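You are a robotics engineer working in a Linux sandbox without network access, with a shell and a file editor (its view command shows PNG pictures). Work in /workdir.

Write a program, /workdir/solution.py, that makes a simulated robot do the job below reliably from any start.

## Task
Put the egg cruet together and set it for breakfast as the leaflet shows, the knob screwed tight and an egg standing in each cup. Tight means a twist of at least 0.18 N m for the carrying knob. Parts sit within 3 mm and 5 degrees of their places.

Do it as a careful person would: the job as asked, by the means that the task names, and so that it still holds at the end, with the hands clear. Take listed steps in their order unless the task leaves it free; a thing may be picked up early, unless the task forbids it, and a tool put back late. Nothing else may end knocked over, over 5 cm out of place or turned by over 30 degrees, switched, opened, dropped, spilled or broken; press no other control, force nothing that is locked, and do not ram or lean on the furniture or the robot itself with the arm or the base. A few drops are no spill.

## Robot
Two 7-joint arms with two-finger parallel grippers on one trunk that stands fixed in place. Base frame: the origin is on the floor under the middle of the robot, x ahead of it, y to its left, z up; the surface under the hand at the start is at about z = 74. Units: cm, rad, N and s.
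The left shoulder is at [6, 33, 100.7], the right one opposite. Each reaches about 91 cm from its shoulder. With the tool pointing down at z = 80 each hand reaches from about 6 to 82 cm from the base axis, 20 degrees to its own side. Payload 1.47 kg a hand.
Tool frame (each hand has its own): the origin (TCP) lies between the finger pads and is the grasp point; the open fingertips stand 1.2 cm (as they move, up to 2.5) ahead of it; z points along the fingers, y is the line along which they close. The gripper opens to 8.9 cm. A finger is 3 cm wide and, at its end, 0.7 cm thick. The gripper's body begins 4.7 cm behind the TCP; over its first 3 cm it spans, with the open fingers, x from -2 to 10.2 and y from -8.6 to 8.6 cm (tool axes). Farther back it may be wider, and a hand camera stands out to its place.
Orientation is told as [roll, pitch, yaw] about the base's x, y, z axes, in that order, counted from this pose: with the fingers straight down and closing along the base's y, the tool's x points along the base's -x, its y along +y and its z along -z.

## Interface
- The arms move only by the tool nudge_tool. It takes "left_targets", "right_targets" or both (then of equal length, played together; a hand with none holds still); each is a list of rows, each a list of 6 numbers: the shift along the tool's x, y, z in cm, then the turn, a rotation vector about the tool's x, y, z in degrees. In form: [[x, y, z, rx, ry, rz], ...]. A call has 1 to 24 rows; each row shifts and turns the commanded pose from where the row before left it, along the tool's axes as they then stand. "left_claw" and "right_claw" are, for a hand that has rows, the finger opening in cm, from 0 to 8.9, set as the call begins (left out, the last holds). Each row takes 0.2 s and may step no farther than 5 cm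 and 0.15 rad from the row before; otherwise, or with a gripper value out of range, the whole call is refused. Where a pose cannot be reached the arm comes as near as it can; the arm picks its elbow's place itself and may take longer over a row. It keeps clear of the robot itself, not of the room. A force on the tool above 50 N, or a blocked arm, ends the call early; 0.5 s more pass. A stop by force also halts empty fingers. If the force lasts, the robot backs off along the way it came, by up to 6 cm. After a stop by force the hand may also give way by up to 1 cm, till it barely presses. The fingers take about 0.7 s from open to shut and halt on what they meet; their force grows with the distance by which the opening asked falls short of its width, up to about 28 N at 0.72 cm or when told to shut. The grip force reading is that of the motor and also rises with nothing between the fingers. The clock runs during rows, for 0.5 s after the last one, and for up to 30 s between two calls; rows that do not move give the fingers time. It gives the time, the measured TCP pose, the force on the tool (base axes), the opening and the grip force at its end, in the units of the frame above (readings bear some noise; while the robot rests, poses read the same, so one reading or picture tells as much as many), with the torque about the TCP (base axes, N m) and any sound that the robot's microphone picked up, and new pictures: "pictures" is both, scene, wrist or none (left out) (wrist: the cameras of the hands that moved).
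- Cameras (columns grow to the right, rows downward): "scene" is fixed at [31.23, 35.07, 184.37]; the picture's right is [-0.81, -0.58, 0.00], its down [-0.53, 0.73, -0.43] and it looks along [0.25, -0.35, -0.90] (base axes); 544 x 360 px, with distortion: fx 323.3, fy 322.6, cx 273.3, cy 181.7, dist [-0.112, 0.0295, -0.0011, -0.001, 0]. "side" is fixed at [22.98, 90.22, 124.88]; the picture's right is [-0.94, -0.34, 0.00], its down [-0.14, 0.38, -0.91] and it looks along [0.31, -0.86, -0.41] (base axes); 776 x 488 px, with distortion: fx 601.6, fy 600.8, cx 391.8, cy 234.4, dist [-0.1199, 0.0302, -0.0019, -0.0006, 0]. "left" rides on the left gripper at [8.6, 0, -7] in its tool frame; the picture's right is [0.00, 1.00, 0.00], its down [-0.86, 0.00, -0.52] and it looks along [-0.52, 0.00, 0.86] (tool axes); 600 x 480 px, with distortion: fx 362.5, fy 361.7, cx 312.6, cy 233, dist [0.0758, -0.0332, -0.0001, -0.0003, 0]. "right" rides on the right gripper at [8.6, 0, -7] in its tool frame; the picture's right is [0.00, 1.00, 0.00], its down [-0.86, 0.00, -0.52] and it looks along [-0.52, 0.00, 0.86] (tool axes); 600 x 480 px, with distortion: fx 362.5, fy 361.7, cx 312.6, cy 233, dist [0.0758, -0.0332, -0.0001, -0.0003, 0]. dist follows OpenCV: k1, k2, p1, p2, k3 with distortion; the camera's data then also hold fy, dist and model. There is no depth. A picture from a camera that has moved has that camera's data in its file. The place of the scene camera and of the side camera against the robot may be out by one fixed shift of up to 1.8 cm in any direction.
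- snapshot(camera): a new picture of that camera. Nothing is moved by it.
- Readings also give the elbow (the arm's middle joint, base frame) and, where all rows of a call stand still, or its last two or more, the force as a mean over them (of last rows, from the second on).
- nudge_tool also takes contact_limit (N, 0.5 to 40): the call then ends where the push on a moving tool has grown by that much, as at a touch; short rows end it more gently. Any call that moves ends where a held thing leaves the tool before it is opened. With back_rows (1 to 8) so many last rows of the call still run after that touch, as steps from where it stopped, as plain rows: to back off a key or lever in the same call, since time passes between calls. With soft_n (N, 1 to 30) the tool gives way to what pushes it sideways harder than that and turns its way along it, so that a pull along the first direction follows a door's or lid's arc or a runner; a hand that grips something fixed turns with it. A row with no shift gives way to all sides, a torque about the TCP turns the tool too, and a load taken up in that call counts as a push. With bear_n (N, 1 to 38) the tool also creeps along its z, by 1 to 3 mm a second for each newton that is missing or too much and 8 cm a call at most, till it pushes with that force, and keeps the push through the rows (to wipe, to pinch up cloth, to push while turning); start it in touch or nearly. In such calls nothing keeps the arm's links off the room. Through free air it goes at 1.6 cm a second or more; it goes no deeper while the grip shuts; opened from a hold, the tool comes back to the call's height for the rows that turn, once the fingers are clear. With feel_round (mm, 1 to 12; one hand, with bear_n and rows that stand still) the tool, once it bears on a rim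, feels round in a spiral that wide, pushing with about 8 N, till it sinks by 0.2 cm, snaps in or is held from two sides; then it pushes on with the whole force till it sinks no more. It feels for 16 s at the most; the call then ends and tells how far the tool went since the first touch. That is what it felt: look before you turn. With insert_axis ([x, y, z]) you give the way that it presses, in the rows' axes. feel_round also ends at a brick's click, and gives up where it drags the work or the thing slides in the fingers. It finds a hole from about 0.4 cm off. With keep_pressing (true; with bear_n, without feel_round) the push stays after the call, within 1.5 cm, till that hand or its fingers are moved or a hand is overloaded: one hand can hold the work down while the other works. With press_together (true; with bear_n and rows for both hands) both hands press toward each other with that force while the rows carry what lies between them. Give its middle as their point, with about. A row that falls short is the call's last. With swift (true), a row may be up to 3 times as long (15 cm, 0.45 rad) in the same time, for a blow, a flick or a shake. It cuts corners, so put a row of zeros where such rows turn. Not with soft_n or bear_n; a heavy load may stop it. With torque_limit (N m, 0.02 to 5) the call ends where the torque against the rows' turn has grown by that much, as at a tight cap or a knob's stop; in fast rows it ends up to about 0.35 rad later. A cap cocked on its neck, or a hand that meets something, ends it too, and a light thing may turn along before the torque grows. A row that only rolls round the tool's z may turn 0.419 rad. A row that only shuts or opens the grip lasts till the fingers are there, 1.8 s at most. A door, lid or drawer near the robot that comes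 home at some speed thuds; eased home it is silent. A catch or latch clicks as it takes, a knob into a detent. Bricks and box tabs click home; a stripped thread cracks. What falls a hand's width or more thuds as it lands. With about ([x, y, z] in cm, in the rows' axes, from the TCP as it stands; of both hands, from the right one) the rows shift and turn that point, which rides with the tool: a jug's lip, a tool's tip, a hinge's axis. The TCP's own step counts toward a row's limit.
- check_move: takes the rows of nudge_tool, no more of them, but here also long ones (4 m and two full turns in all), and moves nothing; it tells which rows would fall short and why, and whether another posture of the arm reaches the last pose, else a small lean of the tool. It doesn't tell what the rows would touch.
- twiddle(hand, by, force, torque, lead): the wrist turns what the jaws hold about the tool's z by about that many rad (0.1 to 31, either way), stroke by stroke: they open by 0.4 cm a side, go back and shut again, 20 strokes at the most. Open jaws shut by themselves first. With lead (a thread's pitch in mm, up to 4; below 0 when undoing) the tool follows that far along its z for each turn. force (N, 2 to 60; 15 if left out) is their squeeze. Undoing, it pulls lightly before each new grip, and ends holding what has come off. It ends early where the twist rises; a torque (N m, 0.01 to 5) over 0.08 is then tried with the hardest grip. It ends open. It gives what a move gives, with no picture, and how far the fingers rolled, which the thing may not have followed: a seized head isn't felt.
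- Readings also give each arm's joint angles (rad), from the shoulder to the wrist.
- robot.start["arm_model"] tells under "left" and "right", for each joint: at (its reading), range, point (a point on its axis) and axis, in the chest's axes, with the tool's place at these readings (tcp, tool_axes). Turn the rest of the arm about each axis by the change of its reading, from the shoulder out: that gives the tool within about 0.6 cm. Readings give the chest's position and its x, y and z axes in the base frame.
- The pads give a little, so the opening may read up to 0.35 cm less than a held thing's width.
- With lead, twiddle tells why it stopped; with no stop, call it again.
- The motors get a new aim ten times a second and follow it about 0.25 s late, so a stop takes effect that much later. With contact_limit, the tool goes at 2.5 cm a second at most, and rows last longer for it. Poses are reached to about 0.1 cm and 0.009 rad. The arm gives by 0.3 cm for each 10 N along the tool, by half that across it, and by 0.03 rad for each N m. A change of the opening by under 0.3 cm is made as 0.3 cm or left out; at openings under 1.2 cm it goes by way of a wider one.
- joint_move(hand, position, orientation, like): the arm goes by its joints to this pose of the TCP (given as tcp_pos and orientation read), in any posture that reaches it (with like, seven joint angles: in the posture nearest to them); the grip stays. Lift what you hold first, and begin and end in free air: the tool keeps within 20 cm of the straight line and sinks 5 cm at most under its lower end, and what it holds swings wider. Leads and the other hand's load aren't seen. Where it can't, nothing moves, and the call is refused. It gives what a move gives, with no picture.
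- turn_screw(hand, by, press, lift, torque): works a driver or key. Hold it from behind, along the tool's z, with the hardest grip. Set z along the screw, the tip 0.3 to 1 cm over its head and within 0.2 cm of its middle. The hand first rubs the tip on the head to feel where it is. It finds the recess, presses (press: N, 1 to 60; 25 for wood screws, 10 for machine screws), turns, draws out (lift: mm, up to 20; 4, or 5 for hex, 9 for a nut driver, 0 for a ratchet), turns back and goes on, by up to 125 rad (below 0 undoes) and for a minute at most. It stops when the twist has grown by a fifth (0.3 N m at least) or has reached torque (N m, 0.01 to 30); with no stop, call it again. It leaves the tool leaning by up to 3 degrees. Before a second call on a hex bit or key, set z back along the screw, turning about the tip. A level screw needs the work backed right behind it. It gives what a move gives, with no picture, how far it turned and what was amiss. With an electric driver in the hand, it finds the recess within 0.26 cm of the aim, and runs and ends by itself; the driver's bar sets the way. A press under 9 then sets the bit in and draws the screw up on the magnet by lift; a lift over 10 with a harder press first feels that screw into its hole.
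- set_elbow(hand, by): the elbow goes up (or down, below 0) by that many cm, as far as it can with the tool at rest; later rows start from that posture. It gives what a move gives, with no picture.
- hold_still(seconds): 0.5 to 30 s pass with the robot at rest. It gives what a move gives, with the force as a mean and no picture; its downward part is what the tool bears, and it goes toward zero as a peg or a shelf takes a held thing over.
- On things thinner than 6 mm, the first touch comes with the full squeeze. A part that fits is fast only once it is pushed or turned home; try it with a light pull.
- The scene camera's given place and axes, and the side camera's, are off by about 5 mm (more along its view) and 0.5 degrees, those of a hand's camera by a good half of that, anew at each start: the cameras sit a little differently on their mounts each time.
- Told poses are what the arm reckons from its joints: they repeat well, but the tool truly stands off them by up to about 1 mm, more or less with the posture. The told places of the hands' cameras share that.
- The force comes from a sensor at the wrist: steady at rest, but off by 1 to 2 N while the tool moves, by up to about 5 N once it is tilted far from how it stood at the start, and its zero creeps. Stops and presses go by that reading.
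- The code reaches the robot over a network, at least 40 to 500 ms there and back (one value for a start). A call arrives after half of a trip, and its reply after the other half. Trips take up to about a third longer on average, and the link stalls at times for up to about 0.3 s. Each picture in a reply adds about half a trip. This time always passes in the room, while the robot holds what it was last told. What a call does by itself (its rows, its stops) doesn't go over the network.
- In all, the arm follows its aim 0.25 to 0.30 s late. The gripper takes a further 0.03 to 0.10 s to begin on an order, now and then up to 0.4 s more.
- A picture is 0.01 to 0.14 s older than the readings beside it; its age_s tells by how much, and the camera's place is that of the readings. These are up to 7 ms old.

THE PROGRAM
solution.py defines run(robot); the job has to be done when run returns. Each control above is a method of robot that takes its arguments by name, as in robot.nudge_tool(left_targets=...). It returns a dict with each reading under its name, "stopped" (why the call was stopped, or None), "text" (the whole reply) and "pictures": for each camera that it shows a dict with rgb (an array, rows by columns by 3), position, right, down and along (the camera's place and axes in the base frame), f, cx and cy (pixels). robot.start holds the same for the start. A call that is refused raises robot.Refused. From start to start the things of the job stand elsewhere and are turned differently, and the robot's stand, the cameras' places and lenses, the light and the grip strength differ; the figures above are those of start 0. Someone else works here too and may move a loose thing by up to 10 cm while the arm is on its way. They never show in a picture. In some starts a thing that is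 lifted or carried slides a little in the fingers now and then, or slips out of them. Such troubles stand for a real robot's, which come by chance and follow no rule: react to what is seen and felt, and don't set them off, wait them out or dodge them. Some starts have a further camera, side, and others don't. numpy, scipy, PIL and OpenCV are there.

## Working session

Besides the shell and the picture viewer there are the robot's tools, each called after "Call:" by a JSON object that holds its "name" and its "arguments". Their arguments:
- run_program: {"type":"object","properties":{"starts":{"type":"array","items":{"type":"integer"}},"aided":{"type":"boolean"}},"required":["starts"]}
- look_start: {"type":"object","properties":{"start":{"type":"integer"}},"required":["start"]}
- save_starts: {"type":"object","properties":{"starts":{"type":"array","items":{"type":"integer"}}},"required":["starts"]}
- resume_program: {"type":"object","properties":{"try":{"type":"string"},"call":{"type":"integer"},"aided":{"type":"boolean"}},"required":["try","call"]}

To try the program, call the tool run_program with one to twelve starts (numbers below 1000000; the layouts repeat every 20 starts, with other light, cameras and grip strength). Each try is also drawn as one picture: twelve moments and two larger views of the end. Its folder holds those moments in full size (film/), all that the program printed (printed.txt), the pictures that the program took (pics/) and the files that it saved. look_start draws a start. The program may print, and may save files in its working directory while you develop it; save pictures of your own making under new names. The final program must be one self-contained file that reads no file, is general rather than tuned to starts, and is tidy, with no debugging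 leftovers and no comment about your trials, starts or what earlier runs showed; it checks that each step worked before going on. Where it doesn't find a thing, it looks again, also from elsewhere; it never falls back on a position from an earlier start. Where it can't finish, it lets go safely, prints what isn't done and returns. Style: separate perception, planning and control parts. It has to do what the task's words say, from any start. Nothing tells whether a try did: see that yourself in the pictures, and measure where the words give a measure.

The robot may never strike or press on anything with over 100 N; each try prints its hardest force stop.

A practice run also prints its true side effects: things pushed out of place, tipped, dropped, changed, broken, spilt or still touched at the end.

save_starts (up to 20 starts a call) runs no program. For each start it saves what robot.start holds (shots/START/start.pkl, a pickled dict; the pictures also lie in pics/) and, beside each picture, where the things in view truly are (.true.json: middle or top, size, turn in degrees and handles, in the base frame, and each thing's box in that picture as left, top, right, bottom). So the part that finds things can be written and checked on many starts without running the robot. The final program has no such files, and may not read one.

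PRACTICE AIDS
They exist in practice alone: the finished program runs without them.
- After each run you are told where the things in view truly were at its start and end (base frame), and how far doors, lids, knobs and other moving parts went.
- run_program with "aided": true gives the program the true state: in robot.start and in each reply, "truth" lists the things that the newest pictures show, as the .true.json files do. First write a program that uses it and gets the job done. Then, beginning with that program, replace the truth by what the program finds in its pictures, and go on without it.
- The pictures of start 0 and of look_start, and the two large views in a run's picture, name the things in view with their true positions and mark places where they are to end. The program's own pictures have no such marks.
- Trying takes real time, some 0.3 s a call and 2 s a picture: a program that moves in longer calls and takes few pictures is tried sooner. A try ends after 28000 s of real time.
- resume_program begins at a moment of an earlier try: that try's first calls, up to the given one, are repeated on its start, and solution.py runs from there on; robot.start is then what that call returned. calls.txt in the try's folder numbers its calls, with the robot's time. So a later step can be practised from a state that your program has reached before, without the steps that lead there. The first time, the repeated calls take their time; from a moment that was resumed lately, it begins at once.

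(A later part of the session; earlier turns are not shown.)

Call:
{"name": "run_program", "arguments": {"starts": [157,140,146,154,148,155]}}

```text
start 157: the program ran to its end; ended at 1705 s after 827 calls; force stops 0; side effects: none; picture: runs/035_start157/film.png
truly, at the start (base frame, cm): wooden column middle [47.8, 42.1, 76.4], turned -28.0 degrees; spoon bar middle [78.7, 45.6, 75.4], turned 72.0 degrees; egg cup middle [63.2, 49.5, 77.1], turned 102.0 degrees; boiled egg middle [54.8, -3.5, 76.2], turned 21.0 degrees; egg cup middle [58.8, 33.6, 77.1], turned 61.0 degrees; boiled egg middle [46.9, -16.3, 76.8], turned 0.0 degrees; egg cup middle [71.8, 46.1, 77.1], turned -101.0 degrees; boiled egg middle [60.7, -8.9, 77.7], turned -131.0 degrees; egg cup middle [76.2, 32.7, 77.1], turned 8.0 degrees; boiled egg middle [69.3, -24.3, 77.7], turned -113.0 degrees; egg spoon middle [73.9, -10.5, 80.7], turned -90.0 degrees; egg spoon middle [73.9, -15.0, 80.7], turned -90.0 degrees; egg spoon middle [73.9, -19.5, 80.7], turned -90.0 degrees; egg spoon middle [73.9, -24.0, 80.7], turned -90.0 degrees; salt pot middle [81.6, -13.0, 76.5], turned -90.0 degrees; pepper pot middle [81.7, -18.4, 76.5], turned -94.0 degrees
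truly, at the end (base frame, cm): wooden column middle [63.3, 7.5, 78.1], turned -44.0 degrees; spoon bar middle [63.3, 7.6, 81.1], turned -90.0 degrees; egg cup middle [68.1, 4.0, 77.1], turned 77.0 degrees; boiled egg middle [58.8, 11.1, 79.7], turned 78.0 degrees; egg cup middle [58.6, 3.9, 77.1], turned -99.0 degrees; boiled egg middle [68.0, 11.2, 79.7], turned 31.0 degrees; egg cup middle [68.0, 11.2, 77.1], turned -90.0 degrees; boiled egg middle [68.1, 4.0, 79.7], turned -117.0 degrees; egg cup middle [58.7, 11.1, 77.1], turned -10.0 degrees; boiled egg middle [58.6, 3.9, 79.7], turned -100.0 degrees; egg spoon middle [63.3, 13.5, 80.7], turned -90.0 degrees; egg spoon middle [63.5, 1.7, 80.7], turned -90.0 degrees; egg spoon middle [63.4, 4.3, 80.7], turned -91.0 degrees; egg spoon middle [63.3, 10.9, 80.7], turned -90.0 degrees; salt pot middle [63.3, 16.6, 77.7], turned 153.0 degrees; pepper pot middle [63.4, -1.4, 77.7], turned -1.0 degrees
setback: the fingers didn't close on the cup as they should
the cruet is put together and set

start 140: the program ran to its end; ended at 1608 s after 768 calls; force stops 0; side effects: none; picture: runs/035_start140/film.png
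truly, at the start (base frame, cm): wooden column middle [42.5, 23.5, 76.4], turned 20.0 degrees; spoon bar middle [76.3, 34.1, 75.4], turned -91.0 degrees; egg cup middle [60.5, 43.8, 77.1], turned 67.0 degrees; boiled egg middle [51.4, -15.0, 76.8], turned 69.0 degrees; egg cup middle [66.2, 29.8, 77.1], turned 142.0 degrees; boiled egg middle [48.1, -34.1, 76.8], turned 81.0 degrees; egg cup middle [67.4, 39.3, 77.1], turned -91.0 degrees; boiled egg middle [65.9, -16.0, 77.9], turned -90.0 degrees; egg cup middle [56.7, 19.5, 77.1], turned 77.0 degrees; boiled egg middle [74.2, -44.5, 76.2], turned 63.0 degrees; egg spoon middle [74.4, -14.5, 80.7], turned -90.0 degrees; egg spoon middle [74.4, -19.0, 80.7], turned -90.0 degrees; egg spoon middle [74.4, -23.5, 80.7], turned -90.0 degrees; egg spoon middle [74.4, -28.0, 80.7], turned -90.0 degrees; salt pot middle [68.1, -34.3, 77.7], turned -20.0 degrees; pepper pot middle [62.3, -23.5, 77.7], turned 13.0 degrees
truly, at the end (base frame, cm): wooden column middle [63.3, 2.5, 78.1], turned 122.0 degrees; spoon bar middle [63.4, 2.6, 81.1], turned 90.0 degrees; egg cup middle [68.1, 6.2, 77.1], turned 49.0 degrees; boiled egg middle [68.0, 6.2, 79.7], turned 112.0 degrees; egg cup middle [68.0, -1.0, 77.1], turned -54.0 degrees; boiled egg middle [68.1, -1.0, 79.7], turned 78.0 degrees; egg cup middle [58.8, 6.2, 77.1], turned -108.0 degrees; boiled egg middle [58.6, -1.0, 79.7], turned -114.0 degrees; egg cup middle [58.6, -1.0, 77.1], turned -69.0 degrees; boiled egg middle [58.8, 6.2, 79.7], turned 70.0 degrees; egg spoon middle [63.4, 8.3, 80.7], turned -90.0 degrees; egg spoon middle [63.4, -3.2, 80.7], turned -90.0 degrees; egg spoon middle [63.4, 5.9, 80.7], turned -91.0 degrees; egg spoon middle [63.3,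 -0.7, 80.7], turned -90.0 degrees; salt pot middle [63.4, 11.6, 77.7], turned 57.0 degrees; pepper pot middle [63.4, -6.5, 77.7], turned -107.0 degrees
setback: the egg slipped out of the fingers
the cruet is put together and set

start 146: the program ran to its end; ended at 4163 s after 2315 calls; force stops 0; side effects: none; picture: runs/035_start146/film.png
truly, at the start (base frame, cm): wooden column middle [48.9, 28.4, 75.2], turned -91.0 degrees; spoon bar middle [77.0, 40.5, 75.4], turned 37.0 degrees; egg cup middle [57.4, 45.0, 77.1], turned -90.0 degrees; boiled egg middle [49.3, -21.6, 76.8], turned 2.0 degrees; egg cup middle [64.8, 26.8, 77.1], turned -170.0 degrees; boiled egg middle [49.4, -5.4, 76.8], turned 118.0 degrees; egg cup middle [65.9, 45.0, 77.1], turned -90.0 degrees; boiled egg middle [63.8, -16.3, 77.7], turned 153.0 degrees; egg cup middle [65.9, 36.5, 77.1], turned -90.0 degrees; boiled egg middle [71.8, -20.2, 77.5], turned -97.0 degrees; egg spoon middle [75.7, -9.4, 80.7], turned -92.0 degrees; egg spoon middle [75.6, -13.9, 80.7], turned -92.0 degrees; egg spoon middle [75.4, -18.4, 80.7], turned -92.0 degrees; egg spoon middle [75.2, -22.9, 80.7], turned -92.0 degrees; salt pot middle [64.7, -29.2, 77.7], turned -16.0 degrees; pepper pot middle [75.5, -31.9, 77.7], turned -137.0 degrees
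truly, at the end (base frame, cm): wooden column middle [63.3, 7.6, 78.1], turned -57.0 degrees; spoon bar middle [63.4, 7.5, 81.1], turned 90.0 degrees; egg cup middle [58.6, 3.9, 77.1], turned 88.0 degrees; boiled egg middle [58.6, 3.9, 79.7], turned -5.0 degrees; egg cup middle [68.1, 4.0, 77.1], turned 177.0 degrees; boiled egg middle [68.1, 4.0, 79.7], turned 154.0 degrees; egg cup middle [68.1, 11.2, 77.1], turned -95.0 degrees; boiled egg middle [68.1, 11.2, 79.7], turned 79.0 degrees; egg cup middle [58.7, 11.1, 77.1], turned -113.0 degrees; boiled egg middle [58.7, 11.1, 79.7], turned -35.0 degrees; egg spoon middle [63.2, 10.6, 80.7], turned 118.0 degrees; egg spoon middle [63.3, 13.4, 80.7], turned 91.0 degrees; egg spoon middle [63.5, 1.6, 80.7], turned -89.0 degrees; egg spoon middle [63.4, 4.4, 80.7], turned -90.0 degrees; salt pot middle [63.4, 16.5, 77.7], turned -49.0 degrees; pepper pot middle [63.4, -1.5, 77.7], turned -94.0 degrees
setback: the egg slipped out of the fingers
setback: the spoon doesn't go into its place
setback: there is no way to bring the spoon to its place
setback: there is no way to bring the spoon to its place
setback: there is no way to bring the spoon to its place
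setback: there is no way to bring the spoon to its place
setback: there is no way to bring the spoon to its place
setback: there is no way to bring the spoon to its place
setback: there is no way to bring the spoon to its place
setback: there is no way to bring the spoon to its place
setback: there is no way to bring the spoon to its place
setback: there is no way to bring the spoon to its place
setback: there is no way to bring the spoon to its place
setback: there is no way to bring the spoon to its place
setback: there is no way to bring the spoon to its place
setback: there is no way to bring the spoon to its place
setback: there is no way to bring the spoon to its place
not done: spoon 2

start 154: the program ran to its end; ended at 1787 s after 720 calls; force stops 0; side effects: none; picture: runs/035_start154/film.png
truly, at the start (base frame, cm): wooden column middle [43.8, 42.0, 76.4], turned 158.0 degrees; spoon bar middle [72.0, 31.9, 75.4], turned -150.0 degrees; egg cup middle [77.6, 43.8, 76.0], turned -46.0 degrees; boiled egg middle [45.3, -32.1, 76.8], turned -84.0 degrees; egg cup middle [57.5, 28.2, 77.1], turned 42.0 degrees; boiled egg middle [42.7, -24.9, 76.1], turned 85.0 degrees; egg cup middle [53.7, 36.3, 77.1], turned 86.0 degrees; boiled egg middle [59.1, -10.6, 76.8], turned -147.0 degrees; egg cup middle [57.3, 18.9, 77.1], turned -91.0 degrees; boiled egg middle [60.4, -25.0, 77.9], turned -90.0 degrees; egg spoon middle [68.9, -15.5, 80.7], turned -90.0 degrees; egg spoon middle [68.9, -20.0, 80.7], turned -90.0 degrees; egg spoon middle [68.9, -24.5, 80.7], turned -90.0 degrees; egg spoon middle [68.9, -29.0, 80.7], turned -90.0 degrees; salt pot middle [71.1, -38.6, 77.7], turned 98.0 degrees; pepper pot middle [54.0, -38.7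, 77.7], turned -27.0 degrees
truly, at the end (base frame, cm): wooden column middle [58.4, 2.5, 78.1], turned 148.0 degrees; spoon bar middle [58.4, 2.5, 81.1], turned 90.0 degrees; egg cup middle [53.8, 6.1, 77.1], turned -29.0 degrees; boiled egg middle [63.2, 6.1, 79.7], turned 91.0 degrees; egg cup middle [63.2, 6.1, 77.1], turned 51.0 degrees; boiled egg middle [53.7, 6.1, 79.7], turned -108.0 degrees; egg cup middle [53.6, -1.1, 77.1], turned -91.0 degrees; boiled egg middle [53.6, -1.1, 79.7], turned 73.0 degrees; egg cup middle [63.2, -1.1, 77.1], turned -94.0 degrees; boiled egg middle [63.2, -1.1, 79.7], turned -28.0 degrees; egg spoon middle [58.6, -0.7, 80.7], turned -89.0 degrees; egg spoon middle [58.5, 5.6, 80.7], turned -90.0 degrees; egg spoon middle [58.5, -3.4, 80.7], turned -89.0 degrees; egg spoon middle [58.5, 8.2, 80.7], turned 91.0 degrees; salt pot middle [58.5, 11.6, 77.7], turned -168.0 degrees; pepper pot middle [58.3, -6.5, 77.7], turned -119.0 degrees
the cruet is put together and set

start 148: the program ran to its end; ended at 2170 s after 888 calls; force stops 0; side effects: none; picture: runs/035_start148/film.png
truly, at the start (base frame, cm): wooden column middle [37.6, 19.4, 76.4], turned 26.0 degrees; spoon bar middle [72.5, 33.5, 75.4], turned -75.0 degrees; egg cup middle [53.1, 34.8, 77.1], turned -88.0 degrees; boiled egg middle [41.9, -25.6, 76.8], turned 55.0 degrees; egg cup middle [72.2, 15.5, 77.1], turned 115.0 degrees; boiled egg middle [42.7, -34.0, 76.2], turned -80.0 degrees; egg cup middle [62.2, 37.4, 77.1], turned -129.0 degrees; boiled egg middle [54.4, -35.7, 77.7], turned 26.0 degrees; egg cup middle [64.0, 27.1, 77.1], turned 136.0 degrees; boiled egg middle [78.6, -40.1, 76.2], turned -58.0 degrees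; egg spoon middle [68.9, -20.5, 80.7], turned -90.0 degrees; egg spoon middle [68.9, -25.0, 80.7], turned -90.0 degrees; egg spoon middle [68.9, -29.5, 80.7], turned -90.0 degrees; egg spoon middle [68.9, -34.0, 80.7], turned -90.0 degrees; salt pot middle [62.6, -33.2, 77.7], turned 112.0 degrees; pepper pot middle [59.4, -18.3, 77.7], turned -3.0 degrees
truly, at the end (base frame, cm): wooden column middle [58.4, -2.6, 78.1], turned 47.0 degrees; spoon bar middle [58.4, -2.5, 81.1], turned -90.0 degrees; egg cup middle [53.7, -6.1, 77.1], turned 83.0 degrees; boiled egg middle [63.2, 1.1, 79.7], turned 59.0 degrees; egg cup middle [53.8, 1.1, 77.1], turned -71.0 degrees; boiled egg middle [53.7, -6.1, 79.7], turned -92.0 degrees; egg cup middle [63.2, 1.1, 77.1], turned -118.0 degrees; boiled egg middle [63.1, -6.1, 79.7], turned 14.0 degrees; egg cup middle [63.1, -6.2, 77.1], turned 132.0 degrees; boiled egg middle [53.8, 1.1, 79.7], turned 130.0 degrees; egg spoon middle [58.4, -5.8, 80.7], turned -89.0 degrees; egg spoon middle [58.4, 0.8, 80.7], turned -89.0 degrees; egg spoon middle [58.4, -8.2, 80.7], turned 90.0 degrees; egg spoon middle [58.6, 3.2, 80.7], turned 91.0 degrees; salt pot middle [58.4, 6.5, 77.7], turned -131.0 degrees; pepper pot middle [58.4, -11.5, 77.7], turned -109.0 degrees
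setback: the spoon slipped out of the fingers
setback: the right arm was stopped: stopped (right hand): the held thing left the tool; the commanded pose is now the measured one
the cruet is put together and set

start 155: the program ran to its end; ended at 1985 s after 830 calls; force stops 0; side effects: none; picture: runs/035_start155/film.png
truly, at the start (base frame, cm): wooden column middle [40.5, 24.1, 76.4], turned -10.0 degrees; spoon bar middle [72.7, 27.1, 75.4], turned -2.0 degrees; egg cup middle [53.4, 36.2, 77.1], turned -93.0 degrees; boiled egg middle [42.1, -17.2, 76.8], turned 178.0 degrees; egg cup middle [56.6, 29.3, 77.1], turned -104.0 degrees; boiled egg middle [43.8, -26.3, 76.8], turned 61.0 degrees; egg cup middle [64.4, 20.2, 77.1], turned -108.0 degrees; boiled egg middle [77.8, -43.6, 76.2], turned 122.0 degrees; egg cup middle [67.0, 44.1, 76.1], turned -101.0 degrees; boiled egg middle [64.2, -28.4, 77.0], turned -125.0 degrees; egg spoon middle [68.9, -20.5, 80.7], turned -90.0 degrees; egg spoon middle [68.9, -25.0, 80.7], turned -90.0 degrees; egg spoon middle [68.9, -29.5, 80.7], turned -90.0 degrees; egg spoon middle [68.9, -34.0, 80.7], turned -90.0 degrees; salt pot middle [54.2, -37.2, 77.7], turned 23.0 degrees; pepper pot middle [56.9, -19.0, 77.7], turned -110.0 degrees
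truly, at the end (base frame, cm): wooden column middle [58.4, -2.5, 78.1], turned -78.0 degrees; spoon bar middle [58.4, -2.5, 81.1], turned -90.0 degrees; egg cup middle [53.6, -6.1, 77.1], turned 90.0 degrees; boiled egg middle [63.0, -6.1, 79.7], turned 148.0 degrees; egg cup middle [63.1, 1.1, 77.1], turned -90.0 degrees; boiled egg middle [63.1, 1.2, 79.7], turned 51.0 degrees; egg cup middle [63.0, -6.1, 77.1], turned 65.0 degrees; boiled egg middle [53.6, -6.1, 79.7], turned -128.0 degrees; egg cup middle [53.7, 1.1, 77.1], turned 178.0 degrees; boiled egg middle [53.7, 1.1, 79.7], turned 60.0 degrees; egg spoon middle [58.4, -5.7, 80.7], turned -90.0 degrees; egg spoon middle [58.4, 0.6, 80.7], turned -90.0 degrees; egg spoon middle [58.3, -8.3, 80.7], turned -91.0 degrees; egg spoon middle [58.4, 3.2, 80.7], turned 90.0 degrees; salt pot middle [58.4, 6.5, 77.7], turned 123.0 degrees; pepper pot middle [58.3, -11.6, 77.7], turned 136.0 degrees
setback: the fingers didn't close on the cup as they should
the cruet is put together and set
```

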